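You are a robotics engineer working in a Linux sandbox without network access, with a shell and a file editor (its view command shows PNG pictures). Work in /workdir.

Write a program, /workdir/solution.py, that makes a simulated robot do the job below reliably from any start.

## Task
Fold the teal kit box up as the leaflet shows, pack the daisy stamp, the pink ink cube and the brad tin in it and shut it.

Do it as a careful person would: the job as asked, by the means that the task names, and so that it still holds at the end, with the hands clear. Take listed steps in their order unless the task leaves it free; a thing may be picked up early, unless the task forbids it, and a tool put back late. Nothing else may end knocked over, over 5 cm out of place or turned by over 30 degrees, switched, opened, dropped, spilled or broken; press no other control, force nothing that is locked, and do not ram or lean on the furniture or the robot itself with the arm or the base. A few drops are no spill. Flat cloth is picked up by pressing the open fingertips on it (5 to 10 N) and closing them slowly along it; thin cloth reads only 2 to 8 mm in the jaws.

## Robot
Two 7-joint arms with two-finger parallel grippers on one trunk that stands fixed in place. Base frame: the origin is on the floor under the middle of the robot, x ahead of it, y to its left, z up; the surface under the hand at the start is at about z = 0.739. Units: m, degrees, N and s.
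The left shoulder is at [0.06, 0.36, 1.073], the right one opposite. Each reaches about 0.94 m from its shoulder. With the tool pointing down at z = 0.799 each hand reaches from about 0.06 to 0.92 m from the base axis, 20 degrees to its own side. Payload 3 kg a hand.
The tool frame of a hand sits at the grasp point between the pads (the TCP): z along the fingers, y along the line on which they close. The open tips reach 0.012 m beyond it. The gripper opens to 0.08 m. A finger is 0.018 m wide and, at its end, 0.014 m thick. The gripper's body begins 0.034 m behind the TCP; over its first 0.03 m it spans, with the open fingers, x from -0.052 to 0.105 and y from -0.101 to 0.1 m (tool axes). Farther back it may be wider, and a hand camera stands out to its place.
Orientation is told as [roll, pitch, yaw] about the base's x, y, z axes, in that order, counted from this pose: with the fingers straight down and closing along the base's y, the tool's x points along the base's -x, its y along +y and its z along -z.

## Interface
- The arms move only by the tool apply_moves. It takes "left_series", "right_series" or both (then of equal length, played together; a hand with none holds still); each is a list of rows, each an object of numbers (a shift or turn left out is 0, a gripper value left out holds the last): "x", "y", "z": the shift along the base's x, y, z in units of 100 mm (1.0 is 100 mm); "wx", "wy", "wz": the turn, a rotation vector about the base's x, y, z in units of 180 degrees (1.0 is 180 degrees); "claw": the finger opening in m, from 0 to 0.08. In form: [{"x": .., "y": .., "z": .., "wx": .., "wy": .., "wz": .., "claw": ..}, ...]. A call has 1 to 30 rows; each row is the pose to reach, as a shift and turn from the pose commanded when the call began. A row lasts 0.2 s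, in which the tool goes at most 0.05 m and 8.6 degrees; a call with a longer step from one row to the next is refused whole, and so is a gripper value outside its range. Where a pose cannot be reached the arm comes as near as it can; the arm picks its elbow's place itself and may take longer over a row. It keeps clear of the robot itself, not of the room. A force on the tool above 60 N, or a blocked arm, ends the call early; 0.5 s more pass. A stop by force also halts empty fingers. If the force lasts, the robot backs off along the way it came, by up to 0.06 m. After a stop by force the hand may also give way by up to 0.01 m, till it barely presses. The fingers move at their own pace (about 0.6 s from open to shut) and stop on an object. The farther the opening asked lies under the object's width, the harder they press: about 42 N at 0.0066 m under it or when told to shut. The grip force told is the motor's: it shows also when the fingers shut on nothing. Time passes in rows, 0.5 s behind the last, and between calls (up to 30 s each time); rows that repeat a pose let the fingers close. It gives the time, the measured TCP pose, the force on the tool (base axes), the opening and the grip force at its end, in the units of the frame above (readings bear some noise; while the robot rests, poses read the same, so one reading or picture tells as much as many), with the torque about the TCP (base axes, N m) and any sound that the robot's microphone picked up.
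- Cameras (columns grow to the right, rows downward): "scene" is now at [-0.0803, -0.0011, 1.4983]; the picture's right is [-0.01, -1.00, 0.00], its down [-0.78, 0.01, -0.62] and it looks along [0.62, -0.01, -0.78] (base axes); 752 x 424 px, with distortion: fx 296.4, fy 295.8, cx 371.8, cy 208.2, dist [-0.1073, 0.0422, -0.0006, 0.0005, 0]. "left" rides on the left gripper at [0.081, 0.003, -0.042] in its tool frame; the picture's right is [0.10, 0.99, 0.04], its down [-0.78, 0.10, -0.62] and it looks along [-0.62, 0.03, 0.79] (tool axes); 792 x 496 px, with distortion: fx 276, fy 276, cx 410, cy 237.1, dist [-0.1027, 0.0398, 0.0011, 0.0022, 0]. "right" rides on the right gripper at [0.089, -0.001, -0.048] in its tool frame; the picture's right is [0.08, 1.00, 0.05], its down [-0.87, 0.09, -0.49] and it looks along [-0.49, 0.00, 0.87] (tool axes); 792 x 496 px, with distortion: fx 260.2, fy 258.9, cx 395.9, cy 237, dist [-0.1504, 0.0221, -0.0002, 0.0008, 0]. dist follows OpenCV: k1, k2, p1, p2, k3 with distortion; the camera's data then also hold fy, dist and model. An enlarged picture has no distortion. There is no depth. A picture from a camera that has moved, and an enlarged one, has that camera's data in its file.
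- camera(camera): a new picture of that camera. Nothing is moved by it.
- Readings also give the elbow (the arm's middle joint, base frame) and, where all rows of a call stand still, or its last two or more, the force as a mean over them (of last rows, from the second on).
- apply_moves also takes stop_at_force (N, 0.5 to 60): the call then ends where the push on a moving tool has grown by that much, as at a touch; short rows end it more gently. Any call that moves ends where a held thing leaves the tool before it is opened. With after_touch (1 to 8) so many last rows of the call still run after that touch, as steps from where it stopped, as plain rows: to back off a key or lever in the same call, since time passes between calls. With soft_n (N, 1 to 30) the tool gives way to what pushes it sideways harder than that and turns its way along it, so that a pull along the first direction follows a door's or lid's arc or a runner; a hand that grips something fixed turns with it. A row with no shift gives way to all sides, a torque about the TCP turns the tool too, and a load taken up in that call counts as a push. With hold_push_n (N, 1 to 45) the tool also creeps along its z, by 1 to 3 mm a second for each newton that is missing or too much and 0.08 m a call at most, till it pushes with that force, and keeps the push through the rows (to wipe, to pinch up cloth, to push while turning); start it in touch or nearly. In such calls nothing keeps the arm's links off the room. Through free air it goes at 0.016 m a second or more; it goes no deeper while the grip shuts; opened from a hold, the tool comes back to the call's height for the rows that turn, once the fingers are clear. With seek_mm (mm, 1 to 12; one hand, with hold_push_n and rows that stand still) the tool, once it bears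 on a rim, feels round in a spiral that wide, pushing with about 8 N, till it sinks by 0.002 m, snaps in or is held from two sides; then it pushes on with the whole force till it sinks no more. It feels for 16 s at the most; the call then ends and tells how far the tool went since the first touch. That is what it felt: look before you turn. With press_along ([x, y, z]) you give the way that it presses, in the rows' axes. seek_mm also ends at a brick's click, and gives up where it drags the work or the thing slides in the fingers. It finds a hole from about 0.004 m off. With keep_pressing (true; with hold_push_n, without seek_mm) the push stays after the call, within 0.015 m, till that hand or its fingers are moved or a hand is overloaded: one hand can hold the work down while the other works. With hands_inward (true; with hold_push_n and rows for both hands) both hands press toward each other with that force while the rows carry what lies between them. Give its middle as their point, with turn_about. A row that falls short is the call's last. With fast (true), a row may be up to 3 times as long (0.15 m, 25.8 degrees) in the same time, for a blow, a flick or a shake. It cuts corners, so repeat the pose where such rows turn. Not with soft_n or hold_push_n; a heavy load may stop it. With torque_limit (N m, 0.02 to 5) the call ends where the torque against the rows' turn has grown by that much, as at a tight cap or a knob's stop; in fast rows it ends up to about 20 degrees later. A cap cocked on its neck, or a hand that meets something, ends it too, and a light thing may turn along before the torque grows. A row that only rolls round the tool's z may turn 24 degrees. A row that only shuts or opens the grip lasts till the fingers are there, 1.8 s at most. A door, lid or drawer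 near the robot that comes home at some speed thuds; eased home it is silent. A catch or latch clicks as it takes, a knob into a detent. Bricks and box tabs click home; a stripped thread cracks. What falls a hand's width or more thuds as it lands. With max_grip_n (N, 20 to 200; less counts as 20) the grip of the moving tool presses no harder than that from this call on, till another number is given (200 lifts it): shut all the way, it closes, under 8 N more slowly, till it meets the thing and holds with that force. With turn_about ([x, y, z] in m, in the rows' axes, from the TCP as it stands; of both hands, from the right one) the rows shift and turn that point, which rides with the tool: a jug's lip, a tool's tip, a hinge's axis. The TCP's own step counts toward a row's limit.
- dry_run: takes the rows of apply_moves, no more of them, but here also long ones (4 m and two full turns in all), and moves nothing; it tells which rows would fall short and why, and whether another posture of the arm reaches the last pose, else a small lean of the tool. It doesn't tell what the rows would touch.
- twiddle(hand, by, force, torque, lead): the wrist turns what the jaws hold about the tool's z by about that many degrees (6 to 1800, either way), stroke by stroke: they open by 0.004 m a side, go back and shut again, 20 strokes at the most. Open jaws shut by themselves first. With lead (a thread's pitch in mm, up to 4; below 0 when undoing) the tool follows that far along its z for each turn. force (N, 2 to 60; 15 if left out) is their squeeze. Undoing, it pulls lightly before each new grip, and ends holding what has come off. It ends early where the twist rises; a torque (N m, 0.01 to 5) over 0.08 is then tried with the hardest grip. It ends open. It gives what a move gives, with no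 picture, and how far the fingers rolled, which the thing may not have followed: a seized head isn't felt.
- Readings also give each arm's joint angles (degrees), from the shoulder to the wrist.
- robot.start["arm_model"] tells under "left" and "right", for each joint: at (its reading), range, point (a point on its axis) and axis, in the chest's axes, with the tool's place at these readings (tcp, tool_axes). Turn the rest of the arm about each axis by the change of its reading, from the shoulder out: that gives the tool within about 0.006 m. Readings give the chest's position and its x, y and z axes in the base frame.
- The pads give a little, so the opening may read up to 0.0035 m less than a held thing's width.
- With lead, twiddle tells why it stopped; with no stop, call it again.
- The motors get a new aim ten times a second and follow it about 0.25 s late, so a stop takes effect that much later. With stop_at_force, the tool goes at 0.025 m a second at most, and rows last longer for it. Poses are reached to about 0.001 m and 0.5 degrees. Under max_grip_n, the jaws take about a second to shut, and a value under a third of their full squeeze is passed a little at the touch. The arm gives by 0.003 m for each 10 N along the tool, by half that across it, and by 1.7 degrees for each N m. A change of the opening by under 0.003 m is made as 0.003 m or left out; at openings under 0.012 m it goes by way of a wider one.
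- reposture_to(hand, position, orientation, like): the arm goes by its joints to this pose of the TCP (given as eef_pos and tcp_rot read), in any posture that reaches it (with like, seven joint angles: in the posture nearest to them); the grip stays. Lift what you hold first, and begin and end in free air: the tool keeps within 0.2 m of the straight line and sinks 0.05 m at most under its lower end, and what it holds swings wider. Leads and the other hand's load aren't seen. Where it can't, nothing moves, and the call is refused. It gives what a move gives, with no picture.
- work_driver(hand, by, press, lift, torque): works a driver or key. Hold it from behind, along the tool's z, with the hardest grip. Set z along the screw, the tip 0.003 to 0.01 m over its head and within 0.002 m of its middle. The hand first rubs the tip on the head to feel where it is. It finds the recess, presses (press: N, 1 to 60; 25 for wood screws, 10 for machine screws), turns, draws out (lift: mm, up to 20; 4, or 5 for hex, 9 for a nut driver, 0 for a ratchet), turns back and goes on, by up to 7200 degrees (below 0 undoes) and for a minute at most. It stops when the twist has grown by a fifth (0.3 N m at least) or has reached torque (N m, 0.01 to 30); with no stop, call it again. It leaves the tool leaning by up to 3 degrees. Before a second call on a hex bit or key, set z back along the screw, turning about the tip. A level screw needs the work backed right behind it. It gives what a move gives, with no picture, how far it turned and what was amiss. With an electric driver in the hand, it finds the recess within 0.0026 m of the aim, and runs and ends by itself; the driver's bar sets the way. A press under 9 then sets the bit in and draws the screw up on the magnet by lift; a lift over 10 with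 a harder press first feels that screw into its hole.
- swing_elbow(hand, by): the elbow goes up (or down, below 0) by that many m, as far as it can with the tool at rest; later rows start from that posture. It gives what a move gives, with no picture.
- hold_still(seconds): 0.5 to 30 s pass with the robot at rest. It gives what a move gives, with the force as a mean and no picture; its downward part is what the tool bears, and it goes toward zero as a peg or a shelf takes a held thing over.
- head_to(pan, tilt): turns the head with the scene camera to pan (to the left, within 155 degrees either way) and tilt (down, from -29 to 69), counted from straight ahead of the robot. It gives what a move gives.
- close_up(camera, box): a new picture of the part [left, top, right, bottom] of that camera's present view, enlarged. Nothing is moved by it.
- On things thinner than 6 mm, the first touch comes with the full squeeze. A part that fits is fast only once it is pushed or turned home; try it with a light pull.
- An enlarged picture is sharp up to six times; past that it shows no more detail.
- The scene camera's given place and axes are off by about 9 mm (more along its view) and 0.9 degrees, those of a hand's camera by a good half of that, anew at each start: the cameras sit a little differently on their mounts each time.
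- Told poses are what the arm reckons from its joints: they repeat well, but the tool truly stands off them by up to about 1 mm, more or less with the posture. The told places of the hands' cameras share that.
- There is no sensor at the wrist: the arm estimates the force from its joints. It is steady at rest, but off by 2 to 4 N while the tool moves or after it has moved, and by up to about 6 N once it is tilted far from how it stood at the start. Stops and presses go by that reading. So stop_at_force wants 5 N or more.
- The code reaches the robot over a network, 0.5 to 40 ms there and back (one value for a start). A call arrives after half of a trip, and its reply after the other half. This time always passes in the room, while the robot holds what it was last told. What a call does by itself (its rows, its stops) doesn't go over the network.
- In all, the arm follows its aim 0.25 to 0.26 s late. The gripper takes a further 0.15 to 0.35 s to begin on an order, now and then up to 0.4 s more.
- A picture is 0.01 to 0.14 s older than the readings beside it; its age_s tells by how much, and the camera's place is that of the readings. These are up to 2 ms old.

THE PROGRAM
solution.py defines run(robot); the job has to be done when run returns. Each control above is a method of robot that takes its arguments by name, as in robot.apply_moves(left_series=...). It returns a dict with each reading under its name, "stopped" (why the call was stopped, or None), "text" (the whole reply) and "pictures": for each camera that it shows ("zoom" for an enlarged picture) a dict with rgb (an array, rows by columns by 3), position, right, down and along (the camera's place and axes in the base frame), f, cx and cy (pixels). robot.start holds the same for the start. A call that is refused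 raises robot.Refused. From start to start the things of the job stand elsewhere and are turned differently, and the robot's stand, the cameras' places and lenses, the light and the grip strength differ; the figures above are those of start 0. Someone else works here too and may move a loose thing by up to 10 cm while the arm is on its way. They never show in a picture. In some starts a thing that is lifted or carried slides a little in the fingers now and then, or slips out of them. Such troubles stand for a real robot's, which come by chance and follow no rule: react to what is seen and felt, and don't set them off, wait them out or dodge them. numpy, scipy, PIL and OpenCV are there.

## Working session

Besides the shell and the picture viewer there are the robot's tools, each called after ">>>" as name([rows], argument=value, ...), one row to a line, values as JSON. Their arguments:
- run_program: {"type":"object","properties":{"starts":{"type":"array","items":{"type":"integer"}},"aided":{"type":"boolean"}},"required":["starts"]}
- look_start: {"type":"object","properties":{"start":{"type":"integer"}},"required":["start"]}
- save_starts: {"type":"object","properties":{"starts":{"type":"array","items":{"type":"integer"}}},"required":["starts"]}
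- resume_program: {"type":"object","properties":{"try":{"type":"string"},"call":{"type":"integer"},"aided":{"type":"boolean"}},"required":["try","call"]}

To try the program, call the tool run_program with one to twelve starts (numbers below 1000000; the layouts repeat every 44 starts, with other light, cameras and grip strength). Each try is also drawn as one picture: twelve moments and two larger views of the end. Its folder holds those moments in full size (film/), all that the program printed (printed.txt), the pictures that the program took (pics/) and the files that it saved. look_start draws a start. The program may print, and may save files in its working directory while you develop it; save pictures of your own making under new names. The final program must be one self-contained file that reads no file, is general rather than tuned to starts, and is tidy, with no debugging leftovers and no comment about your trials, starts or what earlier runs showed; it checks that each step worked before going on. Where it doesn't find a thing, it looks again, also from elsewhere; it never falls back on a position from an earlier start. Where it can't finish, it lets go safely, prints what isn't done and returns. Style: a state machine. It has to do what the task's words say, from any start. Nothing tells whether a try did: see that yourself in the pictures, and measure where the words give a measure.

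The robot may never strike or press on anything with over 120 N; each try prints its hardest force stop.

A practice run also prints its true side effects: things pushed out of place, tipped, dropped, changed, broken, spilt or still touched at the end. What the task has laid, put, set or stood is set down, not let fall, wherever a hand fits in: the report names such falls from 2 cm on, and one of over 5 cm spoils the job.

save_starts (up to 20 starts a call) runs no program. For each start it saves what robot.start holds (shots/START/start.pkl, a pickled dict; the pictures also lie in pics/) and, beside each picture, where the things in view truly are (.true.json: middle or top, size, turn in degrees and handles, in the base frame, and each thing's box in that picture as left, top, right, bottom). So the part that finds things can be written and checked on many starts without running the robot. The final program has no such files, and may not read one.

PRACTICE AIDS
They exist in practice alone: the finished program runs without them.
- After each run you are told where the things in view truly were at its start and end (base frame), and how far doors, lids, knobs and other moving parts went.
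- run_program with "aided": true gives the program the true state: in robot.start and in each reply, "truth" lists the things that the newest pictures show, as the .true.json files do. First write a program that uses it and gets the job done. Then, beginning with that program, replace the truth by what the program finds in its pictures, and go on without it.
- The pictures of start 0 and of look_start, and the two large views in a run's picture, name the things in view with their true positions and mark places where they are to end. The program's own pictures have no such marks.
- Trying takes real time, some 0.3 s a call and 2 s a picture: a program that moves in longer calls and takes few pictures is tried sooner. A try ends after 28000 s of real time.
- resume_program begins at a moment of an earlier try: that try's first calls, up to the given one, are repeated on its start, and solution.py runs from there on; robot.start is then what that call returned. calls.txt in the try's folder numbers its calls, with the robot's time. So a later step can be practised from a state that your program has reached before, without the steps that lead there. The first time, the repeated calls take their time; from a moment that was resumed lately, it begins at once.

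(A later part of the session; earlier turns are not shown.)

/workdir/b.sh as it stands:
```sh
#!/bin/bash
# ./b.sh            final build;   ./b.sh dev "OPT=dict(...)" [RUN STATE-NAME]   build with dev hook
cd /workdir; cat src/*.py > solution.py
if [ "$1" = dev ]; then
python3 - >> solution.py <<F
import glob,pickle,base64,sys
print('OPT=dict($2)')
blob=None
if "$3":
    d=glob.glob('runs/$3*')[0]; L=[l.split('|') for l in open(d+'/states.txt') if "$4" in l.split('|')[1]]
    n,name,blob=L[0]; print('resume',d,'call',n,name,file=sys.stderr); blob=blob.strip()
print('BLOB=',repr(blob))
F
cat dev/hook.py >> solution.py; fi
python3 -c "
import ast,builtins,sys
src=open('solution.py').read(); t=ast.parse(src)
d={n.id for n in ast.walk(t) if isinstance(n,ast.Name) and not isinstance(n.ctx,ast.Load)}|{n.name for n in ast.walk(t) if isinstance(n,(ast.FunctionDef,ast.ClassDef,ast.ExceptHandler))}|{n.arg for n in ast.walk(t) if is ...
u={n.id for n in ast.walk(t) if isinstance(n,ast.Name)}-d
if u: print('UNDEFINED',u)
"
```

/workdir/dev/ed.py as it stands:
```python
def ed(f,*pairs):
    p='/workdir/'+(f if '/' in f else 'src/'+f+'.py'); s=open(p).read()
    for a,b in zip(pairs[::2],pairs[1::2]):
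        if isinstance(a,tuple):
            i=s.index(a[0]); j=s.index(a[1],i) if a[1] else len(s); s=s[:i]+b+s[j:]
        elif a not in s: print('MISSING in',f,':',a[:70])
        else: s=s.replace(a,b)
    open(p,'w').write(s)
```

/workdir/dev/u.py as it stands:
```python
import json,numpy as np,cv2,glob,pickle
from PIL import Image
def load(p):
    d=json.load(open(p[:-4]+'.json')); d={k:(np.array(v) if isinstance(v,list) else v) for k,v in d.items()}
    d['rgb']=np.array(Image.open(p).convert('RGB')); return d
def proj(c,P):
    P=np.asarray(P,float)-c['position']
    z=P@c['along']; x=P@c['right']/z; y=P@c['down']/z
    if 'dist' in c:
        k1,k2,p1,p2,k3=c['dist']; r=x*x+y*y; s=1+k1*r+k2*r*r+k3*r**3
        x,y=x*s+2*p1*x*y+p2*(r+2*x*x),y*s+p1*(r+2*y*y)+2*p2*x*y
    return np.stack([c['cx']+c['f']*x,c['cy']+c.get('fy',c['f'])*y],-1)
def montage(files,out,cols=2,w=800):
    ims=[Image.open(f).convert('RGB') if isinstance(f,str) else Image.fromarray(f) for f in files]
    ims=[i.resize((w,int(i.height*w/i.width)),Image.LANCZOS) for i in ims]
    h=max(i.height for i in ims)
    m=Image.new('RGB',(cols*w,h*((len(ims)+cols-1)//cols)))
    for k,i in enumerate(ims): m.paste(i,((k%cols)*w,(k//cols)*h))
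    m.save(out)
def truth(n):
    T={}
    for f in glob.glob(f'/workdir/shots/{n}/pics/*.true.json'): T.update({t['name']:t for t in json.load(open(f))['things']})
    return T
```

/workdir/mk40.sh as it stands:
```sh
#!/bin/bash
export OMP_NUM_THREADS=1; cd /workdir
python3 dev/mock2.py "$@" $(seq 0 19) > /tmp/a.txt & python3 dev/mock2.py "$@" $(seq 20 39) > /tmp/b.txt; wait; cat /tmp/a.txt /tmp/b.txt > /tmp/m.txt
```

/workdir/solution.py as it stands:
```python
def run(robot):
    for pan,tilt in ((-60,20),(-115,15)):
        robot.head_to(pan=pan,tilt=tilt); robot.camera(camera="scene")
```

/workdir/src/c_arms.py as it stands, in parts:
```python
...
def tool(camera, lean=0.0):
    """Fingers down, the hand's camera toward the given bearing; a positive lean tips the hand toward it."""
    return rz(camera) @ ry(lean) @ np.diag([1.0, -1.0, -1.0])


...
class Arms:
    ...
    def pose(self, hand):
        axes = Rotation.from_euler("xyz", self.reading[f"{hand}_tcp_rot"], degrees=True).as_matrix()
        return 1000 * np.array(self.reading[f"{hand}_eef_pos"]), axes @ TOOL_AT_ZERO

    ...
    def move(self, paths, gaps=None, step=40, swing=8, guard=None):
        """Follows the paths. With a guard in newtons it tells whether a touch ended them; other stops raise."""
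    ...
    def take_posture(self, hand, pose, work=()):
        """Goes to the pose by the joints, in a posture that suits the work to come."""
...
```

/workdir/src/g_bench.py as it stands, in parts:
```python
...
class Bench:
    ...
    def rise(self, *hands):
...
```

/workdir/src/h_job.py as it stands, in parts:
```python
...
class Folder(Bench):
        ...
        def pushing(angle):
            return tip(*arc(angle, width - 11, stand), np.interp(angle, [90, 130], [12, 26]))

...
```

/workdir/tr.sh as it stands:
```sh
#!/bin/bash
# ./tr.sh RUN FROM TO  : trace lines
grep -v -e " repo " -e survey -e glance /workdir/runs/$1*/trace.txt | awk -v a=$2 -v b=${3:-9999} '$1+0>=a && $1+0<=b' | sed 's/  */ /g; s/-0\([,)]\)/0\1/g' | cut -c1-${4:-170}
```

```bash
cd /workdir/dev && export OMP_NUM_THREADS=1; python3 - <<'E'
from ed import ed
ed('h_job',"(s * 170, 0), (s * 74","(s * 190, 0), (s * 74","tip(width, 8), pushing(top)])","tip(width, 8), pushing(top), tip(45, 75)])")
ed('e_room',"((350 - far.min(1)).clip(0) / 4)","((360 - far.min(1)).clip(0) / 3)")
E
cd ..; python3 -c "
import pickle;s=pickle.load(open('shots/0/start.pkl','rb'));print(s['arm_model']['right']['range'])"; time ./mk40.sh; awk '/^[0-9]/{n=$1} /^ /{print n,$0}' /tmp/m.txt | sed 's/  */ /g' | cut -c1-130 | sort -k2 | grep -v "flap: leaf" | head -70; grep "^[0-9].*)[cspr]" /tmp/m.txt | cut -c1-110
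```

```text
[[-164.0, 164.0], [-99.0, 99.0], [-164.0, 164.0], [6.0, 174.0], [-164.0, 164.0], [-33.0, 179.0], [-209.0, 119.0]]
32 fold the flap: link 2 l6/l5 fold_flap:1257>crease:1139
12 fold the flap: link 24 l6/l5 fold_flap:1257>crease:1139
19 lock the front wall: joint 1 rJ1 lock_fron:1198>view_all_:942>rise:884
33 raise the left side: err -88 right raise_sid:1148>slide_bla:1014>view_all_:942>rise:884
33 raise the left side: joint 0 rJ5 raise_sid:1148>slide_bla:1014>view_all_:942>rise:884
21 raise the left side: joint 3 rJ4 raise_sid:1148>slide_bla:1014>view_all_:942>rise:884
37 raise the left side: joint 3 rJ6 raise_sid:1148>slide_bla:1012
17 raise the left side: joint 5 lJ3 raise_sid:1149>crease:1139
19 raise the left side: joint 5 rJ4 raise_sid:1148>slide_bla:1009>approach:864
33 turn the right ears in: joint 2 rJ4 turn_ears:1166>approach:864
21 turn the right ears in: joint 3 rJ4 turn_ears:1166>approach:864
19 turn the right ears in: joint 4 rJ4 turn_ears:1166>approach:864
28 turn the right ears in: joint 4 rJ4 turn_ears:1166>approach:864
22 turn the right ears in: joint 5 rJ4 turn_ears:1166>approach:864
23 turn the right ears in: joint 5 rJ4 turn_ears:1166>approach:864
9 turn the right ears in: joint 5 rJ4 turn_ears:1166>approach:864
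11 (475,-105,-105)r742 (475,-105,-175) (490,-105,-135) (385,-60,-105) (505,-60,-185) calls 301 t 650
12 (505,-195,-80) (520,-270,-155)r737 (520,-270,-140) (400,-135,-100) (475,-135,-180) calls 300 t 641
14 (460,-120,-105)r737 (445,-105,-165) (445,-105,-135) (325,-90,-110) (475,-90,-180) calls 301 t 645
18 (475,-120,-90)p5 (490,-165,-180) (490,-165,-135) (370,-75,-105) (475,-75,-180) calls 300 t 647
21 (445,-180,-80)c16 (505,-195,-175) (445,-195,-140) (355,-105,-105) (475,-120,-180) calls 327 t 695
22 (445,-255,-80) (535,-255,-165)r748 (460,-255,-140) (385,-165,-110)r749 (460,-195,-180) calls 314 t 669
23 (445,-225,-80) (505,-255,-180)r747 (460,-255,-140) (370,-135,-110) (460,-165,-180) calls 327 t 695
30 (513,-226,-78)r742 (505,-210,-155) (505,-210,-135) (370,-105,-110) (475,-105,-180) calls 288 t 624
32 (535,-180,-80)r743 (550,-120,-170) (565,-105,-145) (460,-150,-95)r757 (565,-60,-180) calls 302 t 651
real	3m19.093s
user	6m14.506s
sys	0m19.112s
```

```bash
cd /workdir/dev && export OMP_NUM_THREADS=1; python3 - <<'E'
from ed import ed
ed('g_bench',"tool(across + 90 - 90 * s, 12)","tool(across + 90 - 90 * s, 6)",
"""        if paths:
            self.arms.move(paths)
""","""        try:
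            self.arms.move(paths)
        except Setback:
            if min(self.arms.pose(hand)[0][2] for hand in paths) < self.box["z"] + 130:
                raise
            for hand, path in paths.items():
                self.arms.take_posture(hand, path[-1])
""","    def rise(self, *hands):\n",'    def rise(self, *hands):\n        """Lifts the hands straight up and then aside; where an arm runs out of reach up there, it goes by its joints."""\n')
ed('c_arms',"count = max(map(len, paths.values()))","count = max(map(len, paths.values()), default=0)")
E
cd ..; python3 dev/mock2.py "=left side" 33 21 37 19 39 14 22 23 | cut -c1-130; ./b.sh dev "cheat=0"
```

```text
21 (445,-180,-80)c16 (505,-195,-175) (445,-195,-140) (355,-105,-105) (475,-120,-180) 
   raise the left side: joint 5 rJ4 raise_sid:1154>slide_bla:1020>view_all_:948>rise:885
   raise the left side: link 21 l6/l5 raise_sid:1154>slide_bla:1015>approach:864
```

>>> run_program(starts=[37,32,33,14,21,0], aided=true)

```text
start 37: the program ran to its end; ended at 1007 s after 532 calls; force stops 1, the hardest at 60 N; side effects: none; picture: runs/049_start37/film.png
truly, at the start (base frame, m): teal kit box middle [0.39, -0.068, 0.733], turned -150.0 degrees; daisy stamp middle [0.455, 0.311, 0.747], turned -142.0 degrees; teal kit box inside top [0.39, -0.07, 0.734], turned -150.0 degrees; pink ink cube middle [0.412, 0.213, 0.747], turned -125.0 degrees; brad tin middle [0.379, 0.168, 0.746], turned -96.0 degrees; teal kit box left side middle [0.486, -0.013, 0.733], turned to 0.0 degrees (shut 90.0, open 0.0); teal kit box left back ear middle [0.533, -0.097, 0.733], turned to 0.0 degrees (shut 90.0, open 0.0); teal kit box back wall middle [0.437, -0.152, 0.733], turned to -0.0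 degrees (shut 90.0, open 0.0); teal kit box left front ear middle [0.438, 0.071, 0.733], turned to -0.0 degrees (shut 90.0, open 0.0); teal kit box left lid wing middle [0.571, -0.184, 0.733], turned to 0.0 degrees (shut 90.0, open 0.0); teal kit box front wall middle [0.342, 0.015, 0.733], turned to -0.0 degrees (shut 90.0, open 0.0); teal kit box lid middle [0.482, -0.231, 0.733], turned to 0.0 degrees (shut 90.0, open 0.0); kit goods board middle [0.427, 0.239, 0.734], turned -39.0 degrees; teal kit box wall top middle [0.328, 0.04, 0.733], turned to -0.0 degrees (shut 90.0, open 0.0); teal kit box right side middle [0.293, -0.123, 0.733], turned to 0.0 degrees (shut 90.0, open 0.0); teal kit box right back ear middle [0.34, -0.206, 0.733], turned to 0.0 degrees (shut 90.0, open 0.0)
truly, at the end (base frame, m): teal kit box middle [0.475, -0.077, 0.733], turned 180.0 degrees; kit goods board middle [0.427, 0.238, 0.734], turned -39.0 degrees; teal kit box back wall middle [0.474, -0.149, 0.757], turned to 87.4 degrees (shut 90.0, open 0.0); teal kit box lid middle [0.475, -0.084, 0.781], turned to 93.2 degrees (shut 90.0, open 0.0)
truly, parts that move: teal kit box left side turns from 90 (shut) to 0 (open) degrees: 0 at the start, 0 to 135.9 on the way, 89.4 at the end; teal kit box left back ear turns from 90 (shut) to 0 (open) degrees: 0 at the start, -2.9 to 144.8 on the way, 89.5 at the end; teal kit box back wall turns from 90 (shut) to 0 (open) degrees: -0 at the start, -1.5 to 90.5 on the way, 87.4 at the end; teal kit box left front ear turns from 90 (shut) to 0 (open) degrees: -0 at the start, -2.9 to 146.5 on the way, 89.6 at the end; teal kit box left lid wing turns from 90 (shut) to 0 (open) degrees: 0 at the start, 0 to 149.4 on the way, 88.4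 at the end; teal kit box front wall turns from 90 (shut) to 0 (open) degrees: -0 at the start, -0 to 90.6 on the way, 89.4 at the end; teal kit box lid turns from 90 (shut) to 0 (open) degrees: 0 at the start, -0.6 to 93.3 on the way, 93.2 at the end; teal kit box wall top turns from 90 (shut) to 0 (open) degrees: -0 at the start, -0 to 97.8 on the way, 84.5 at the end
Setback in the state act: stopped in row 4 (left hand): the force on the tool passed its limit at 60 N (the readings are from after the stop); the commanded pose is now the measured one
The box is folded, packed and shut.

start 32: the program ran to its end; ended at 988 s after 548 calls; force stops 0; side effects: none; picture: runs/049_start32/film.png
truly, at the start (base frame, m): teal kit box middle [0.611, -0.184, 0.739], turned -89.0 degrees; daisy stamp middle [0.652, 0.063, 0.753], turned -42.0 degrees; teal kit box inside top [0.613, -0.184, 0.74], turned -89.0 degrees; pink ink cube middle [0.703, 0.126, 0.752], turned -145.0 degrees; brad tin middle [0.793, 0.167, 0.753], turned 104.0 degrees; teal kit box front wall middle [0.515, -0.186, 0.739], turned to -0.0 degrees (shut 90.0, open 0.0); teal kit box wall top middle [0.487, -0.186, 0.739], turned to -0.0 degrees (shut 90.0, open 0.0); teal kit box inner wall middle [0.459, -0.187, 0.739], turned to -0.0 degrees (shut 90.0, open 0.0); teal kit box right front ear middle [0.516, -0.297, 0.739], turned to -0.0 degrees (shut 90.0, open 0.0); teal kit box right side middle [0.613, -0.295, 0.739], turned to -0.0 degrees (shut 90.0, open 0.0); teal kit box left front ear middle [0.512, -0.075, 0.739], turned to -0.0 degrees (shut 90.0, open 0.0); teal kit box left side middle [0.609, -0.073, 0.739], turned to -0.0 degrees (shut 90.0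, open 0.0); kit goods board middle [0.73, 0.121, 0.74], turned 139.0 degrees; teal kit box back wall middle [0.707, -0.182, 0.739], turned to -0.0 degrees (shut 90.0, open 0.0); teal kit box right back ear middle [0.709, -0.293, 0.739], turned to 0.0 degrees (shut 90.0, open 0.0); teal kit box left back ear middle [0.705, -0.071, 0.739], turned to 0.0 degrees (shut 90.0, open 0.0)
truly, at the end (base frame, m): teal kit box middle [0.55, -0.061, 0.739], turned -180.0 degrees; teal kit box back wall middle [0.55, -0.133, 0.763], turned to 87.4 degrees (shut 90.0, open 0.0)
truly, parts that move: teal kit box front wall turns from 90 (shut) to 0 (open) degrees: -0 at the start, -0 to 90.6 on the way, 89.4 at the end; teal kit box wall top turns from 90 (shut) to 0 (open) degrees: -0 at the start, -0 to 97.7 on the way, 92.4 at the end; teal kit box inner wall turns from 90 (shut) to 0 (open) degrees: -0 at the start, -0 to 107.6 on the way, 86.8 at the end; teal kit box right front ear turns from 90 (shut) to 0 (open) degrees: -0 at the start, -3 to 141.6 on the way, 89.6 at the end; teal kit box right side turns from 90 (shut) to 0 (open) degrees: -0 at the start, -0 to 136 on the way, 89.5 at the end; teal kit box left front ear turns from 90 (shut) to 0 (open) degrees: -0 at the start, -1.4 to 145.1 on the way, 89.6 at the end; teal kit box left side turns from 90 (shut) to 0 (open) degrees: -0 at the start, -0 to 135 on the way, 89.5 at the end; teal kit box back wall turns from 90 (shut) to 0 (open) degrees: -0 at the start, -1.2 to 90.5 on the way, 87.4 at the end
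Setback in the state act: a pose was out of reach
Setback in the state act: the daisy stamp slipped out of the fingers
The box is folded, packed and shut.

start 33: the program ran to its end; ended at 1559 s after 1130 calls; force stops 0; side effects: none; picture: runs/049_start33/film.png
truly, at the start (base frame, m): teal kit box middle [0.53, -0.273, 0.736], turned 128.0 degrees; daisy stamp middle [0.5, 0.05, 0.751], turned 2.0 degrees; teal kit box inside top [0.528, -0.274, 0.738], turned 128.0 degrees; pink ink cube middle [0.602, 0.01, 0.75], turned 9.0 degrees; brad tin middle [0.659, 0.02, 0.75], turned -147.0 degrees; teal kit box left back ear middle [0.521, -0.419, 0.736], turned to 0.0 degrees (shut 90.0, open 0.0); teal kit box left lid wing middle [0.44, -0.469, 0.736], turned to 0.0 degrees (shut 90.0, open 0.0); teal kit box left side middle [0.597, -0.361, 0.736], turned to -0.0 degrees (shut 90.0, open 0.0); teal kit box back wall middle [0.453, -0.332, 0.736], turned to -0.0 degrees (shut 90.0, open 0.0); kit goods board middle [0.588, 0.022, 0.738], turned 83.0 degrees; teal kit box lid middle [0.381, -0.387, 0.736], turned to 0.0 degrees (shut 90.0, open 0.0); teal kit box lid flap middle [0.313, -0.44, 0.736], turned to 0.0 degrees (shut 90.0, open 0.0); teal kit box left front ear middle [0.675, -0.302, 0.736], turned to -0.0 degrees (shut 90.0, open 0.0); teal kit box right back ear middle [0.386, -0.243, 0.736], turned to 0.0 degrees (shut 90.0, open 0.0); teal kit box right lid wing middle [0.318, -0.309, 0.736], turned to 0.0 degrees (shut 90.0, open 0.0); teal kit box front wall middle [0.606, -0.214, 0.736], turned to -0.0 degrees (shut 90.0, open 0.0)
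truly, at the end (base frame, m): teal kit box middle [0.342, -0.1, 0.785], turned -120.0 degrees; daisy stamp middle [0.5, 0.05, 0.751], turned 2.0 degrees; teal kit box inside top [0.344, -0.101, 0.785], turned -120.0 degrees; pink ink cube middle [0.602, 0.01, 0.75], turned 9.0 degrees; brad tin middle [0.659, 0.02, 0.75], turned -147.0 degrees; teal kit box right lid wing middle [0.444, -0.254, 0.77], turned to 89.2 degrees (shut 90.0, open 0.0); teal kit box lid flap middle [0.559, -0.225, 0.771], turned to 0.1 degrees (shut 90.0, open 0.0); teal kit box lid middle [0.486, -0.183, 0.752], turned to 13.3 degrees (shut 90.0, open 0.0); teal kit box right side middle [0.313, -0.184, 0.803], turned to 88.9 degrees (shut 90.0, open 0.0); teal kit box right back ear middle [0.372, -0.186, 0.755], turned to 85.2 degrees (shut 90.0, open 0.0); teal kit box wall top middle [0.327, -0.092, 0.868], turned to 81.1 degrees (shut 90.0, open 0.0); teal kit box left lid wing middle [0.526, -0.111, 0.77], turned to 88.6 degrees (shut 90.0, open 0.0); teal kit box back wall middle [0.409, -0.139, 0.736], turned to 42.6 degrees (shut 90.0, open 0.0); teal kit box inner wall middle [0.316, -0.085, 0.848], turned to 98.0 degrees (shut 90.0, open 0.0); teal kit box front wall middle [0.31, -0.082, 0.851], turned to 89.5 degrees (shut 90.0, open 0.0)
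truly, parts that move: teal kit box left back ear turns from 90 (shut) to 0 (open) degrees: 0 at the start, -1.8 to 148.1 on the way, 86.1 at the end; teal kit box left lid wing turns from 90 (shut) to 0 (open) degrees: 0 at the start, 0 to 149.6 on the way, 88.6 at the end; teal kit box left side turns from 90 (shut) to 0 (open) degrees: -0 at the start, -0 to 135.2 on the way, 88.9 at the end; teal kit box back wall turns from 90 (shut) to 0 (open) degrees: -0 at the start, -1.7 to 87.2 on the way, 42.6 at the end; teal kit box lid turns from 90 (shut) to 0 (open) degrees: 0 at the start, 0 to 37 on the way, 13.3 at the end; teal kit box lid flap turns from 90 (shut) to 0 (open) degrees: 0 at the start, 0 to 0.1 on the way, 0.1 at the end; teal kit box left front ear turns from 90 (shut) to 0 (open) degrees: -0 at the start, -1.8 to 148.9 on the way, 89.6 at the end; teal kit box right back ear turns from 90 (shut) to 0 (open) degrees: 0 at the start, -3 to 145.9 on the way, 85.2 at the end
Setback in the state act: the box is no longer where it was
Setback in the state check: the box is not to be made out
Setback in the state check: the box is not to be made out
Setback in the state check: the box is not to be made out
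Setback in the state check: the box is not to be made out
Setback in the state check: the box is not to be made out
Setback in the state check: the box is not to be made out
Setback in the state check: the box is not to be made out
Setback in the state check: the box is not to be made out
Setback in the state check: the box is not to be made out
Setback in the state check: the box is not to be made out
Setback in the state check: the box is not to be made out
Setback in the state check: the box is not to be made out
Setback in the state check: the box is not to be made out
Setback in the state check: the box is not to be made out
Setback in the state check: the box is not to be made out
Setback in the state check: the box is not to be made out
Setback in the state check: the box is not to be made out
Setback in the state check: the box is not to be made out
Setback in the state check: the box is not to be made out
Setback in the state check: the box is not to be made out
Setback in the state check: the box is not to be made out
Setback in the state check: the box is not to be made out
Setback in the state check: the box is not to be made out
Setback in the state check: the box is not to be made out
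Not done: raise the back wall, fold the flap, pack the daisy stamp, pack the pink ink cube, pack the brad tin, shut the lid.

start 14: the program ran to its end; ended at 1013 s after 533 calls; force stops 0; side effects: none; picture: runs/049_start14/film.png
truly, at the start (base frame, m): teal kit box middle [0.408, -0.086, 0.732], turned -111.0 degrees; daisy stamp middle [0.613, 0.044, 0.746], turned 121.0 degrees; teal kit box inside top [0.41, -0.087, 0.733], turned -111.0 degrees; pink ink cube middle [0.546, 0.093, 0.745], turned 10.0 degrees; brad tin middle [0.515, 0.175, 0.745], turned -103.0 degrees; kit goods board middle [0.566, 0.104, 0.733], turned -134.0 degrees; teal kit box left side middle [0.448, 0.017, 0.732], turned to -0.0 degrees (shut 90.0, open 0.0); teal kit box left front ear middle [0.357, 0.053, 0.732], turned to -0.0 degrees (shut 90.0, open 0.0); teal kit box back wall middle [0.498, -0.121, 0.732], turned to -0.0 degrees (shut 90.0, open 0.0); teal kit box right back ear middle [0.457, -0.224, 0.732], turned to 0.0 degrees (shut 90.0, open 0.0); teal kit box right lid wing middle [0.549, -0.249, 0.732], turned to 0.0 degrees (shut 90.0, open 0.0); teal kit box lid middle [0.583, -0.154, 0.732], turned to 0.0 degrees (shut 90.0, open 0.0); teal kit box left back ear middle [0.537, -0.017, 0.732], turned to 0.0 degrees (shut 90.0, open 0.0); teal kit box right side middle [0.368, -0.19, 0.732], turned to 0.0 degrees (shut 90.0, open 0.0); teal kit box lid flap middle [0.663, -0.185, 0.732], turned to 0.0 degrees (shut 90.0, open 0.0); teal kit box left lid wing middle [0.622, -0.061, 0.732], turned to 0.0 degrees (shut 90.0, open 0.0)
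truly, at the end (base frame, m): teal kit box middle [0.47, -0.091, 0.732], turned 180.0 degrees; teal kit box back wall middle [0.47, -0.163, 0.756], turned to 87.4 degrees (shut 90.0, open 0.0); teal kit box lid middle [0.47, -0.098, 0.78], turned to 93.1 degrees (shut 90.0, open 0.0); teal kit box left lid wing middle [0.552, -0.095, 0.761], turned to 88.2 degrees (shut 90.0, open 0.0); teal kit box right lid wing middle [0.387, -0.095, 0.761], turned to 88.7 degrees (shut 90.0, open 0.0); teal kit box left side middle [0.557, -0.091, 0.756], turned to 89.3 degrees (shut 90.0, open 0.0)
truly, parts that move: teal kit box left side turns from 90 (shut) to 0 (open) degrees: -0 at the start, -0 to 135.3 on the way, 89.3 at the end; teal kit box left front ear turns from 90 (shut) to 0 (open) degrees: -0 at the start, -2 to 146 on the way, 89.6 at the end; teal kit box back wall turns from 90 (shut) to 0 (open) degrees: -0 at the start, -1.6 to 90.5 on the way, 87.4 at the end; teal kit box right back ear turns from 90 (shut) to 0 (open) degrees: 0 at the start, -3.1 to 146.4 on the way, 89.4 at the end; teal kit box right lid wing turns from 90 (shut) to 0 (open) degrees: 0 at the start, 0 to 151 on the way, 88.7 at the end; teal kit box lid turns from 90 (shut) to 0 (open) degrees: 0 at the start, -0.9 to 93.1 on the way, 93.1 at the end; teal kit box left back ear turns from 90 (shut) to 0 (open) degrees: 0 at the start, -2 to 147.9 on the way, 89.4 at the end; teal kit box right side turns from 90 (shut) to 0 (open) degrees: 0 at the start, 0 to 136 on the way, 89.3 at the end
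Setback in the state act: reposture_to was refused: it found no way there; nothing moved
The box is folded, packed and shut.

start 21: the program ran to its end; ended at 1045 s after 562 calls; force stops 0; side effects: none; picture: runs/049_start21/film.png
truly, at the start (base frame, m): teal kit box middle [0.561, -0.183, 0.749], turned 88.0 degrees; daisy stamp middle [0.457, 0.049, 0.763], turned 155.0 degrees; teal kit box inside top [0.559, -0.182, 0.75], turned 88.0 degrees; pink ink cube middle [0.487, 0.179, 0.763], turned -38.0 degrees; brad tin middle [0.467, 0.103, 0.763], turned -8.0 degrees; teal kit box left side middle [0.556, -0.294, 0.749], turned to -0.0 degrees (shut 90.0, open 0.0); teal kit box left front ear middle [0.653, -0.298, 0.749], turned to -0.0 degrees (shut 90.0, open 0.0); teal kit box left back ear middle [0.46, -0.289, 0.749], turned to 0.0 degrees (shut 90.0, open 0.0); teal kit box front wall middle [0.657, -0.187, 0.749], turned to -0.0 degrees (shut 90.0, open 0.0); teal kit box back wall middle [0.464, -0.178, 0.749], turned to -0.0 degrees (shut 90.0, open 0.0); teal kit box wall top middle [0.685, -0.188, 0.749], turned to -0.0 degrees (shut 90.0, open 0.0); teal kit box inner wall middle [0.712, -0.189, 0.749], turned to -0.0 degrees (shut 90.0, open 0.0); teal kit box right side middle [0.565, -0.071, 0.749], turned to 0.0 degrees (shut 90.0, open 0.0); kit goods board middle [0.468, 0.12, 0.75], turned 176.0 degrees; teal kit box right front ear middle [0.663, -0.076, 0.749], turned to -0.0 degrees (shut 90.0, open 0.0); teal kit box left lid wing middle [0.366, -0.275, 0.749], turned to 0.0 degrees (shut 90.0, open 0.0)
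truly, at the end (base frame, m): teal kit box middle [0.475, -0.121, 0.749], turned -180.0 degrees; teal kit box back wall middle [0.476, -0.193, 0.773], turned to 87.4 degrees (shut 90.0, open 0.0); teal kit box lid middle [0.475, -0.128, 0.797], turned to 93.1 degrees (shut 90.0, open 0.0); teal kit box left lid wing middle [0.558, -0.125, 0.779], turned to 88.5 degrees (shut 90.0, open 0.0); teal kit box right lid wing middle [0.393, -0.125, 0.779], turned to 88.8 degrees (shut 90.0, open 0.0); teal kit box left side middle [0.562, -0.12, 0.773], turned to 89.5 degrees (shut 90.0, open 0.0); teal kit box right side middle [0.389, -0.121, 0.773], turned to 89.5 degrees (shut 90.0, open 0.0); kit goods board middle [0.468, 0.12, 0.75], turned 176.0 degrees
truly, parts that move: teal kit box left side turns from 90 (shut) to 0 (open) degrees: -0 at the start, -0 to 134.5 on the way, 89.5 at the end; teal kit box left front ear turns from 90 (shut) to 0 (open) degrees: -0 at the start, -0.6 to 147.8 on the way, 89.6 at the end; teal kit box left back ear turns from 90 (shut) to 0 (open) degrees: 0 at the start, -0.6 to 146.1 on the way, 89.4 at the end; teal kit box front wall turns from 90 (shut) to 0 (open) degrees: -0 at the start, -0 to 90.6 on the way, 89.4 at the end; teal kit box back wall turns from 90 (shut) to 0 (open) degrees: -0 at the start, -1.8 to 90.5 on the way, 87.4 at the end; teal kit box wall top turns from 90 (shut) to 0 (open) degrees: -0 at the start, -0 to 97.3 on the way, 92.3 at the end; teal kit box inner wall turns from 90 (shut) to 0 (open) degrees: -0 at the start, -0 to 108.5 on the way, 86.9 at the end; teal kit box right side turns from 90 (shut) to 0 (open) degrees: 0 at the start, 0 to 137.4 on the way, 89.5 at the end
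The box is folded, packed and shut.

start 0: the program ran to its end; ended at 1280 s after 1023 calls; force stops 2, the hardest at 61 N; side effects: none; picture: runs/049_start0/film.png
truly, at the start (base frame, m): teal kit box middle [0.492, -0.189, 0.741], turned -45.0 degrees; daisy stamp middle [0.675, 0.104, 0.755], turned -36.0 degrees; teal kit box inside top [0.494, -0.188, 0.742], turned -45.0 degrees; pink ink cube middle [0.612, 0.163, 0.754], turned -105.0 degrees; brad tin middle [0.527, 0.157, 0.755], turned -147.0 degrees; teal kit box right front ear middle [0.502, -0.336, 0.741], turned to -0.0 degrees (shut 90.0, open 0.0); teal kit box right side middle [0.571, -0.267, 0.741], turned to 0.0 degrees (shut 90.0, open 0.0); teal kit box front wall middle [0.424, -0.257, 0.741], turned to -0.0 degrees (shut 90.0, open 0.0); teal kit box wall top middle [0.405, -0.277, 0.741], turned to -0.0 degrees (shut 90.0, open 0.0); teal kit box right back ear middle [0.638, -0.199, 0.741], turned to 0.0 degrees (shut 90.0, open 0.0); teal kit box inner wall middle [0.385, -0.296, 0.741], turned to -0.0 degrees (shut 90.0, open 0.0); kit goods board middle [0.607, 0.15, 0.742], turned -114.0 degrees; teal kit box back wall middle [0.56, -0.121, 0.741], turned to -0.0 degrees (shut 90.0, open 0.0); teal kit box left front ear middle [0.345, -0.18, 0.741], turned to -0.0 degrees (shut 90.0, open 0.0); teal kit box left side middle [0.414, -0.11, 0.741], turned to -0.0 degrees (shut 90.0, open 0.0); teal kit box right lid wing middle [0.698, -0.125, 0.741], turned to 0.0 degrees (shut 90.0, open 0.0)
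truly, at the end (base frame, m): teal kit box middle [0.389, -0.08, 0.741], turned -105.0 degrees; daisy stamp middle [0.675, 0.104, 0.755], turned -36.0 degrees; teal kit box inside top [0.391, -0.081, 0.742], turned -105.0 degrees; pink ink cube middle [0.612, 0.163, 0.754], turned -105.0 degrees; brad tin middle [0.527, 0.157, 0.755], turned -147.0 degrees; teal kit box right lid wing middle [0.543, -0.225, 0.769], turned to 0.6 degrees (shut 90.0, open 0.0); teal kit box right back ear middle [0.444, -0.16, 0.769], turned to 79.1 degrees (shut 90.0, open 0.0); teal kit box right side middle [0.366, -0.167, 0.765], turned to 81.6 degrees (shut 90.0, open 0.0); teal kit box lid flap middle [0.645, -0.149, 0.797], turned to 0.2 degrees (shut 90.0, open 0.0); teal kit box lid middle [0.566, -0.128, 0.767], turned to 14.6 degrees (shut 90.0, open 0.0); kit goods board middle [0.607, 0.15, 0.742], turned -114.0 degrees; teal kit box back wall middle [0.482, -0.105, 0.743], turned to 5.1 degrees (shut 90.0, open 0.0); teal kit box right front ear middle [0.306, -0.121, 0.769], turned to 85.6 degrees (shut 90.0, open 0.0)
truly, parts that move: teal kit box right front ear turns from 90 (shut) to 0 (open) degrees: -0 at the start, -4.4 to 144 on the way, 85.6 at the end; teal kit box right side turns from 90 (shut) to 0 (open) degrees: 0 at the start, 0 to 136.7 on the way, 81.6 at the end; teal kit box front wall turns from 90 (shut) to 0 (open) degrees: -0 at the start, -1.2 to 90.7 on the way, 52.2 at the end; teal kit box wall top turns from 90 (shut) to 0 (open) degrees: -0 at the start, -0 to 83.2 on the way, 46.3 at the end; teal kit box right back ear turns from 90 (shut) to 0 (open) degrees: 0 at the start, -4.4 to 144.8 on the way, 79.1 at the end; teal kit box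 inner wall turns from 90 (shut) to 0 (open) degrees: -0 at the start, -1.6 to 111.2 on the way, 64.8 at the end; teal kit box back wall turns from 90 (shut) to 0 (open) degrees: -0 at the start, -1.6 to 21.8 on the way, 5.1 at the end; teal kit box left front ear turns from 90 (shut) to 0 (open) degrees: -0 at the start, -1.7 to 144.7 on the way, 85.8 at the end
Setback in the state act: stopped in row 16 (left hand): the force on the tool passed its limit at 60 N (the readings are from after the stop); the commanded pose is now the measured one
Setback in the state act: the tabs did not click into their slots
Setback in the state act: the tabs did not click into their slots
Setback in the state act: stopped in row 2 (left hand): the force on the tool passed its limit at 61 N (the readings are from after the stop); the commanded pose is now the measured one
Setback in the state check: the box is not to be made out
Setback in the state check: the box is not to be made out
Setback in the state check: the box is not to be made out
Setback in the state check: the box is not to be made out
Setback in the state check: the box is not to be made out
Setback in the state check: the box is not to be made out
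Setback in the state check: the box is not to be made out
Setback in the state check: the box is not to be made out
Setback in the state check: the box is not to be made out
Setback in the state check: the box is not to be made out
Setback in the state check: the box is not to be made out
Setback in the state check: the box is not to be made out
Setback in the state check: the box is not to be made out
Setback in the state check: the box is not to be made out
Setback in the state check: the box is not to be made out
Setback in the state check: the box is not to be made out
Setback in the state check: the box is not to be made out
Setback in the state check: the box is not to be made out
Setback in the state check: the box is not to be made out
Setback in the state check: the box is not to be made out
Setback in the state check: the box is not to be made out
Not done: raise the back wall, fold the left wing, fold the right wing, fold the flap, pack the daisy stamp, pack the pink ink cube, pack the brad tin, shut the lid.
```

```bash
cd /workdir; mkdir -p bak && cp -r src bak/src049; grep -v "survey failed" runs/049_start33/log.txt | tail -9 | cut -c1-200; grep -v "survey failed" runs/049_start0/log.txt | tail -15| cut -c1-250; grep -h -A1 SETBACK runs/049_start{37,32,14}/log.txt | cut -c1-250
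```

```text
#380 survey (325,-91,-119) err(-0.7,0.1,-0.6) WT=89/80 IW=91/98 BW=41/41 LID=0/14 LW=16/1
#380 738s == fold the left wing
#410 survey (327,-93,-120) err(-0.4,-0.5,0.0) WT=89/80 IW=91/98 BW=44/36 LID=0/11 LW=93/89
#410 798s == raise the back wall
#434 survey (325,-91,-120) err(0.1,0.1,-0.2) WT=89/81 IW=91/98 BW=42/42 LID=0/13
#434 857s == fold the right wing
#464 survey (333,-96,-116) err(1.2,-0.8,-0.0) WT=89/81 IW=91/98 BW=46/38 LID=0/11 RW=94/89
#464 922s == raise the back wall
#1130 END 1559s RS=89 LS=89 RFE=90 LFE=90 RBE=85 LBE=86 FW=90 WT=81 IW=98 BW=43 LID=13 RW=89 LW=89 FL=0
#213 survey (448,-52,-100) err(0.6,-0.2,0.0) RS=80/80 RFE=86/85 RBE=87/86
#213 395s == lock the front wall
#232 survey (431,-78,-175) err(0.5,-0.7,0.3)
#279 SETBACK the tabs did not click into their slots ['lock_front:1236']
#289 survey (444,-87,-170) err(0.3,-0.4,0.6) FW=2/-0
#289 528s == lock the front wall
#336 SETBACK the tabs did not click into their slots ['lock_front:1236']
#347 survey (450,-83,-168) err(0.9,-0.7,0.3) LBE=90/72 FW=8/2 WT=0/9
#347 623s == lock the front wall
#375 SETBACK stopped in row 2 (left hand): the force on the tool passed its limit at 61 N (the readings are from after the stop); the commanded pose is now the measured one ['lock_front:1222', 'rise:885', 'move:326']
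#386 survey (448,-105,-170) err(0.9,-0.5,0.0) RBE=87/75 LBE=90/70 FW=10/5 WT=0/9
#386 685s == lock the front wall
#438 survey (458,-107,-171) err(0.9,-0.4,-0.1) RBE=87/70 LBE=90/71 FW=88/90 WT=89/82
#438 769s == raise the back wall
#1023 END 1280s RS=82 LS=82 RFE=86 LFE=86 RBE=79 LBE=79 FW=52 WT=46 IW=65 BW=5 LID=15 RW=1 LW=1 FL=0
#109 SETBACK stopped in row 4 (left hand): the force on the tool passed its limit at 60 N (the readings are from after the stop); the commanded pose is now the measured one ['raise_side:1155', 'crease:1146', 'go:858']
#120 survey (430,-59,-97) err(-0.0,-0.5,-0.1) RS=24/24
--
#352 SETBACK a pose was out of reach ['fold_flap:1263', 'crease:1139', 'hold:931']
#363 survey (447,-167,-90) err(-2.1,0.3,-0.3) WT=89/83 BW=40/40 FL=0/0
--
#427 SETBACK the daisy stamp slipped out of the fingers ['pack:1406', 'set_down:1394']
#437 survey (549,-62,-180) err(-0.7,-1.7,-0.0) WT=89/83
--
#228 SETBACK reposture_to was refused: it found no way there; nothing moved ['lock_front:1215', 'hold:931', 'approach:863']
#238 survey (417,-79,-170) err(0.3,-1.2,0.3) FW=8/2 WT=0/11
```

View /workdir/runs/049_start21/film.png

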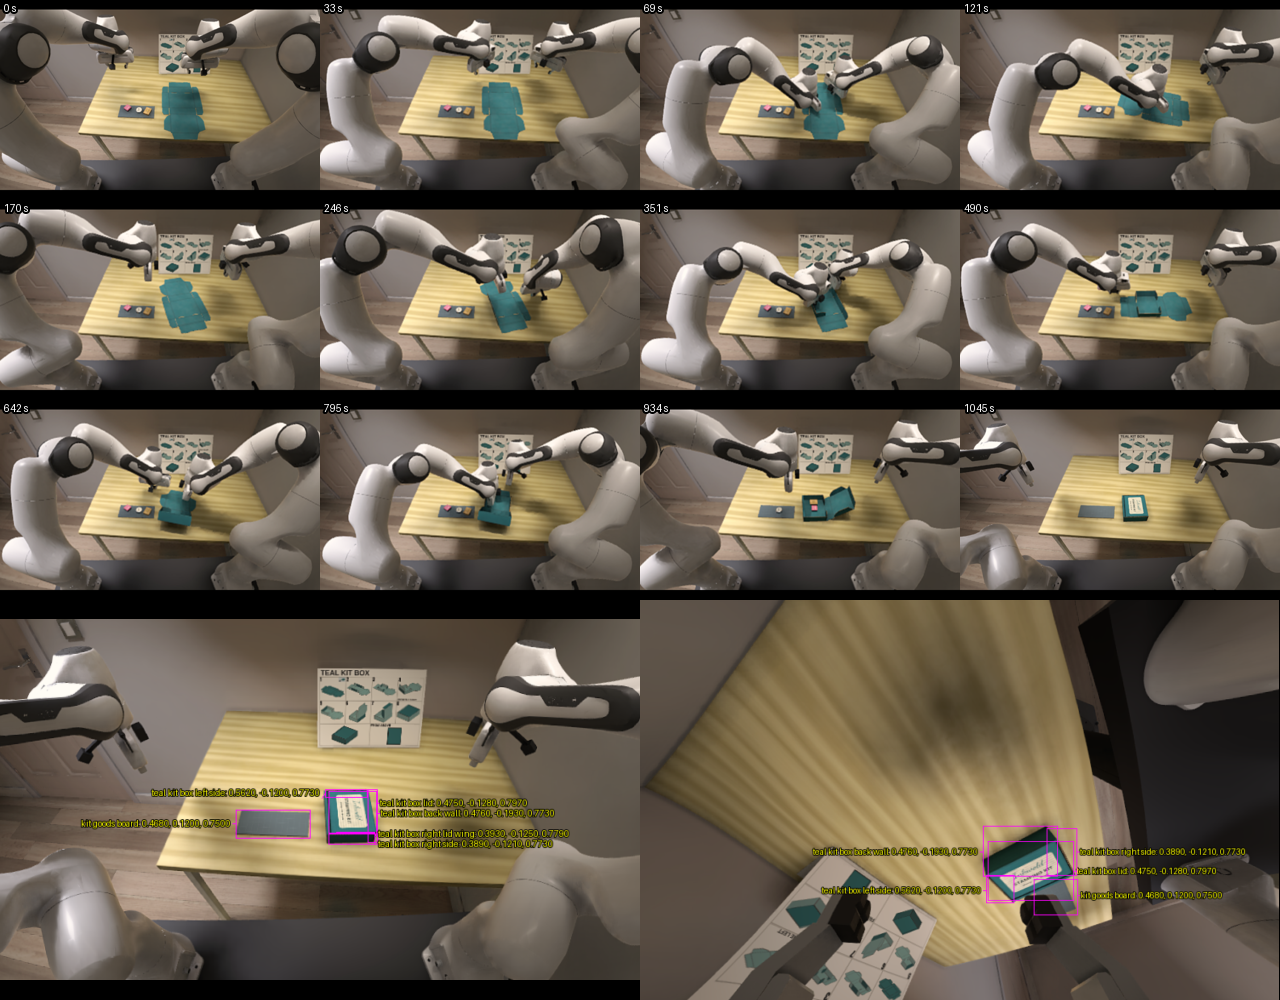

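```bash
cd /workdir && grep -v "survey failed" runs/049_start33/log.txt | tail -20 | head -12 | cut -c1-200; ./tr.sh 049_start33 318 372 170
```

```text
#209 388s == turn the right ears in
#245 survey (451,-183,-92) err(-0.6,-0.8,0.4) RS=80/80 RFE=87/86 RBE=88/85
#245 469s == lock the front wall
#264 survey (357,-32,-175) err(0.5,-1.6,0.1)
#318 survey (358,-34,-175) err(0.5,-2.0,0.2) RBE=88/69 LBE=90/79 FW=89/90 WT=89/80 IW=91/99
#318 606s == raise the back wall
#342 survey (342,-102,-120) err(-1.6,-0.9,-0.1) RBE=88/80 LBE=90/80 WT=89/79 IW=91/100 BW=15/5 LID=0/14
#342 662s == raise the back wall
#366 survey (326,-91,-120) err(-0.2,-0.7,-0.1) WT=89/80 IW=91/98 BW=40/41 LID=0/14
#366 719s == fold the left wing
#370 SETBACK the box is no longer where it was ['fold_wing:1260', 'crease:1136', 'glance:1557']
#380 survey (325,-91,-119) err(-0.7,0.1,-0.6) WT=89/80 IW=91/98 BW=41/41 LID=0/14 LW=16/1
321 raise_:1247 R(-0.1,-67.9,90.1)F(0,3,2)g40 | 
322 raise_:1247 hold R(0.0,-67.8,90.1)F(0,3,2)g40 | 
324 raise_:1247 R(0.1,-68.0,29.3)F(1,2,0)g40 | box(1,0,0) 
325 raise_:1247 R(-0.0,-67.9,29.4)F(1,1,1)g9 | WT=81 
326 raise_:1248 R(16.2,-10.0,29.8)F(-1,1,1)g9 | box(-22,46,35) 
327 tilt_t:1242 R(-1.3,89.3,151.2)F(0,-7,45)g22 | RBE=71 WT=88 IW=93 BW=12 LID=37 box(1,90,0) t49 
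328 raise_:1250 hold R(-1.2,90.5,149.3)F(-1,-5,31)g22 | RBE=78 WT=86 BW=20 LID=31 box(0,87,0) t51 
329 tilt_t:1242 R(-0.2,-67.8,29.6)F(0,3,-1)g9 | WT=76 IW=104 BW=4 box(1,1,0) 
330 raise_:1253 R(78.4,-90.7,29.9)F(0,1,0)g9 | LID=14 box(57,-26,20) 
331 tilt_t:1242 R(-0.8,-8.8,120.9)F(1,1,7)g10 | RBE=80 WT=81 IW=100 BW=22 LID=16 box(0,14,0) t38 
332 raise_:1256 R(-1.2,-9.0,121.9)F(0,3,1)g41 | WT=79 BW=5 LID=14 box(0,20,0) 
333 raise_:1256 R(-0.0,32.9,162.3)F(2,3,1)g41 | 
345 raise_:1247 R(0.4,-67.6,89.6)F(1,1,1)g40 | 
346 raise_:1247 hold R(0.3,-68.0,89.7)F(0,0,1)g40 | 
348 raise_:1247 R(-0.4,-68.5,29.6)F(1,0,2)g40 | box(-2,1,0) 
349 raise_:1247 R(-0.5,-68.6,29.7)F(1,0,2)g9 | box(-1,0,0) 
350 raise_:1248 R(-37.0,-25.5,29.9)F(1,2,0)g9 | box(-19,41,-15) 
351 tilt_t:1242 R(-0.6,95.5,143.1)F(2,4,8)g9 | RBE=89 LBE=89 WT=82 BW=85 box(-1,6,0) t86 
352 raise_:1250 hold R(-0.6,95.3,142.7)F(1,5,8)g9 | box(0,6,0) t86 
353 tilt_t:1242 R(-0.7,-68.7,30.5)F(1,1,0)g9 | RBE=85 LBE=86 BW=39 box(-1,0,0) 
354 raise_:1253 R(48.9,-119.0,30.5)F(0,2,1)g9 | box(31,-52,15) 
355 tilt_t:1242 R(-0.4,-9.0,119.2)F(0,2,1)g9 | BW=44 box(0,0,0) t44 
356 raise_:1256 R(-0.4,-9.0,119.2)F(0,2,0)g40 | WT=80 IW=98 BW=41 box(0,1,0) t41 
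357 raise_:1256 R(-0.6,32.7,162.0)F(0,3,0)g40 | 
368 crease:1135 L(-144.9,212.0,86.6)F(0,0,2)g0 | 
369 crease:1136 hold L(-144.9,212.0,86.6)F(0,0,2)g0 | 
371 L(-145.2,211.8,136.6)F(-1,2,0)g0 | 
372 L(-193.0,184.6,215.4)F(0,0,1)g0 | 
```

```bash
cd /workdir && grep -m1 SETBACK runs/049_start0/log.txt | cut -c1-5,150-; ./tr.sh 049_start0 233 280 190
```

```text
#50 Sis now the measured one ['raise_side:1154', 'slide_blank:1019', 'steer:1030']
234 lock_f:1205 L(-52.0,-216.5,87.2)F(-2,0,1)g34 | 
235 lock_f:1206 hold L(-52.2,-217.0,87.1)F(-3,-1,0)g34 | 
237 lock_f:1207 L(-51.7,-217.0,15.0)F(-1,-1,1)g34 | box(1,0,0) 
238 lock_f:1207 P L(-52.0,-217.1,12.2)F(0,0,7)g34 | 
239 lock_f:1208 L(-51.7,-217.2,86.6)F(-1,-1,0)g34 | 
241 lock_f:1209 R(-0.4,131.4,93.3)F(0,1,2)g80 | 
242 lock_f:1209 R(-0.1,132.3,18.4)F(-1,0,1)g80 | 
243 lock_f:1209 P R(-0.2,132.0,16.2)F(6,1,28)g80 | 
244 lock_f:1210 hold L(-51.3,-217.4,87.1)F(0,0,1)g34 R(-0.2,132.0,16.2)F(6,1,28)g80 | 
246 catch_:1101 L(-52.7,-216.0,17.0)F(-1,-2,-1)g34 | box(0,0,0) 
247 catch_:1102 L(-52.9,-206.9,13.3)F(0,-10,2)g33 | box(-1,1,0) 
248 lock_f:1212 L(-52.3,-178.7,72.8)F(0,-1,0)g34 | WT=5 IW=-2 box(-1,2,0) 
249 lock_f:1213 L(-52.3,-219.2,20.2)F(0,1,-1)g34 | 
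250 lock_f:1214 R(3.6,186.9,215.1)F(0,-1,0)g80 | box(0,1,0) 
252 lock_f:1215 R(-0.1,68.4,141.9)F(-1,1,1)g80 | 
253 lock_f:1215 R(0.5,68.3,66.2)F(-1,2,2)g80 | box(-1,1,0) 
254 lock_f:1215 P R(-1.2,68.2,63.1)F(1,3,18)g78 | RS=83 
255 lock_f:1216 P R(-1.5,68.4,58.4)F(2,2,27)g69 | RS=89 LS=85 LBE=86 
256 lock_f:1217 L(-51.9,-161.6,81.3)F(-1,-2,-1)g34 | 
257 lock_f:1219 L(-51.6,-73.7,91.6)F(-1,-2,0)g34 | box(-2,1,0) 
258 lock_f:1220 L(-50.9,-62.3,58.9)F(0,-3,0)g34 | RBE=84 
259 lock_f:1221 L(-50.1,-61.1,31.6)F(2,-2,0)g34 | 
260 lock_f:1222 R(2.3,124.4,215.2)F(-1,1,1)g72 | RS=81 LS=80 
261 lock_f:1223 L(-50.7,-57.1,31.1)F(0,0,0)g34 | 
262 lock_f:1224 L(-50.7,-61.0,30.3)F(-1,0,0)g25 | 
263 lock_f:1225 L(-51.0,-60.9,22.7)F(-1,-1,1)g25 | 
264 lock_f:1228 L(-50.5,-66.3,22.4)F(0,2,-1)g3 | LFE=90 box(-3,2,0) 
265 lock_f:1229 L(-50.5,-66.3,22.4)F(0,2,-1)g3 | 
266 lock_f:1231 P L(-50.5,-64.3,15.0)F(5,0,18)g3 | LS=89 box(-5,3,0) 
267 lock_f:1232 L(-50.6,-64.5,15.1)F(-1,1,1)g24 | 
268 lock_f:1228 L(-51.0,-66.5,15.5)F(-1,1,5)g3 | LFE=88 LBE=84 box(-9,5,2) 
269 lock_f:1229 L(-51.0,-66.6,15.5)F(-1,1,5)g3 | 
270 lock_f:1231 P L(-50.9,-66.4,15.0)F(4,-3,22)g3 | 
271 lock_f:1232 L(-51.1,-66.6,15.2)F(2,-1,1)g24 | 
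272 lock_f:1228 L(-49.6,-65.9,15.3)F(-1,0,6)g3 | LFE=86 box(-10,8,4) 
273 lock_f:1229 L(-49.5,-65.9,15.3)F(-1,0,6)g3 | 
274 lock_f:1231 P L(-49.5,-65.8,15.0)F(2,-4,20)g3 | 
275 lock_f:1232 L(-49.4,-66.0,15.3)F(-1,0,0)g24 | 
276 lock_f:1228 L(-49.8,-65.7,15.3)F(0,1,4)g3 | LFE=84 box(-13,11,6) 
277 lock_f:1229 L(-49.8,-65.7,15.3)F(0,0,3)g3 | 
278 lock_f:1231 P L(-49.8,-65.6,15.0)F(3,-5,22)g3 | 
279 lock_f:1232 L(-49.8,-65.4,15.3)F(-1,-1,-2)g24 | 
280 L(-49.5,-67.4,55.5)F(0,-1,-1)g24 | LS=80 
```

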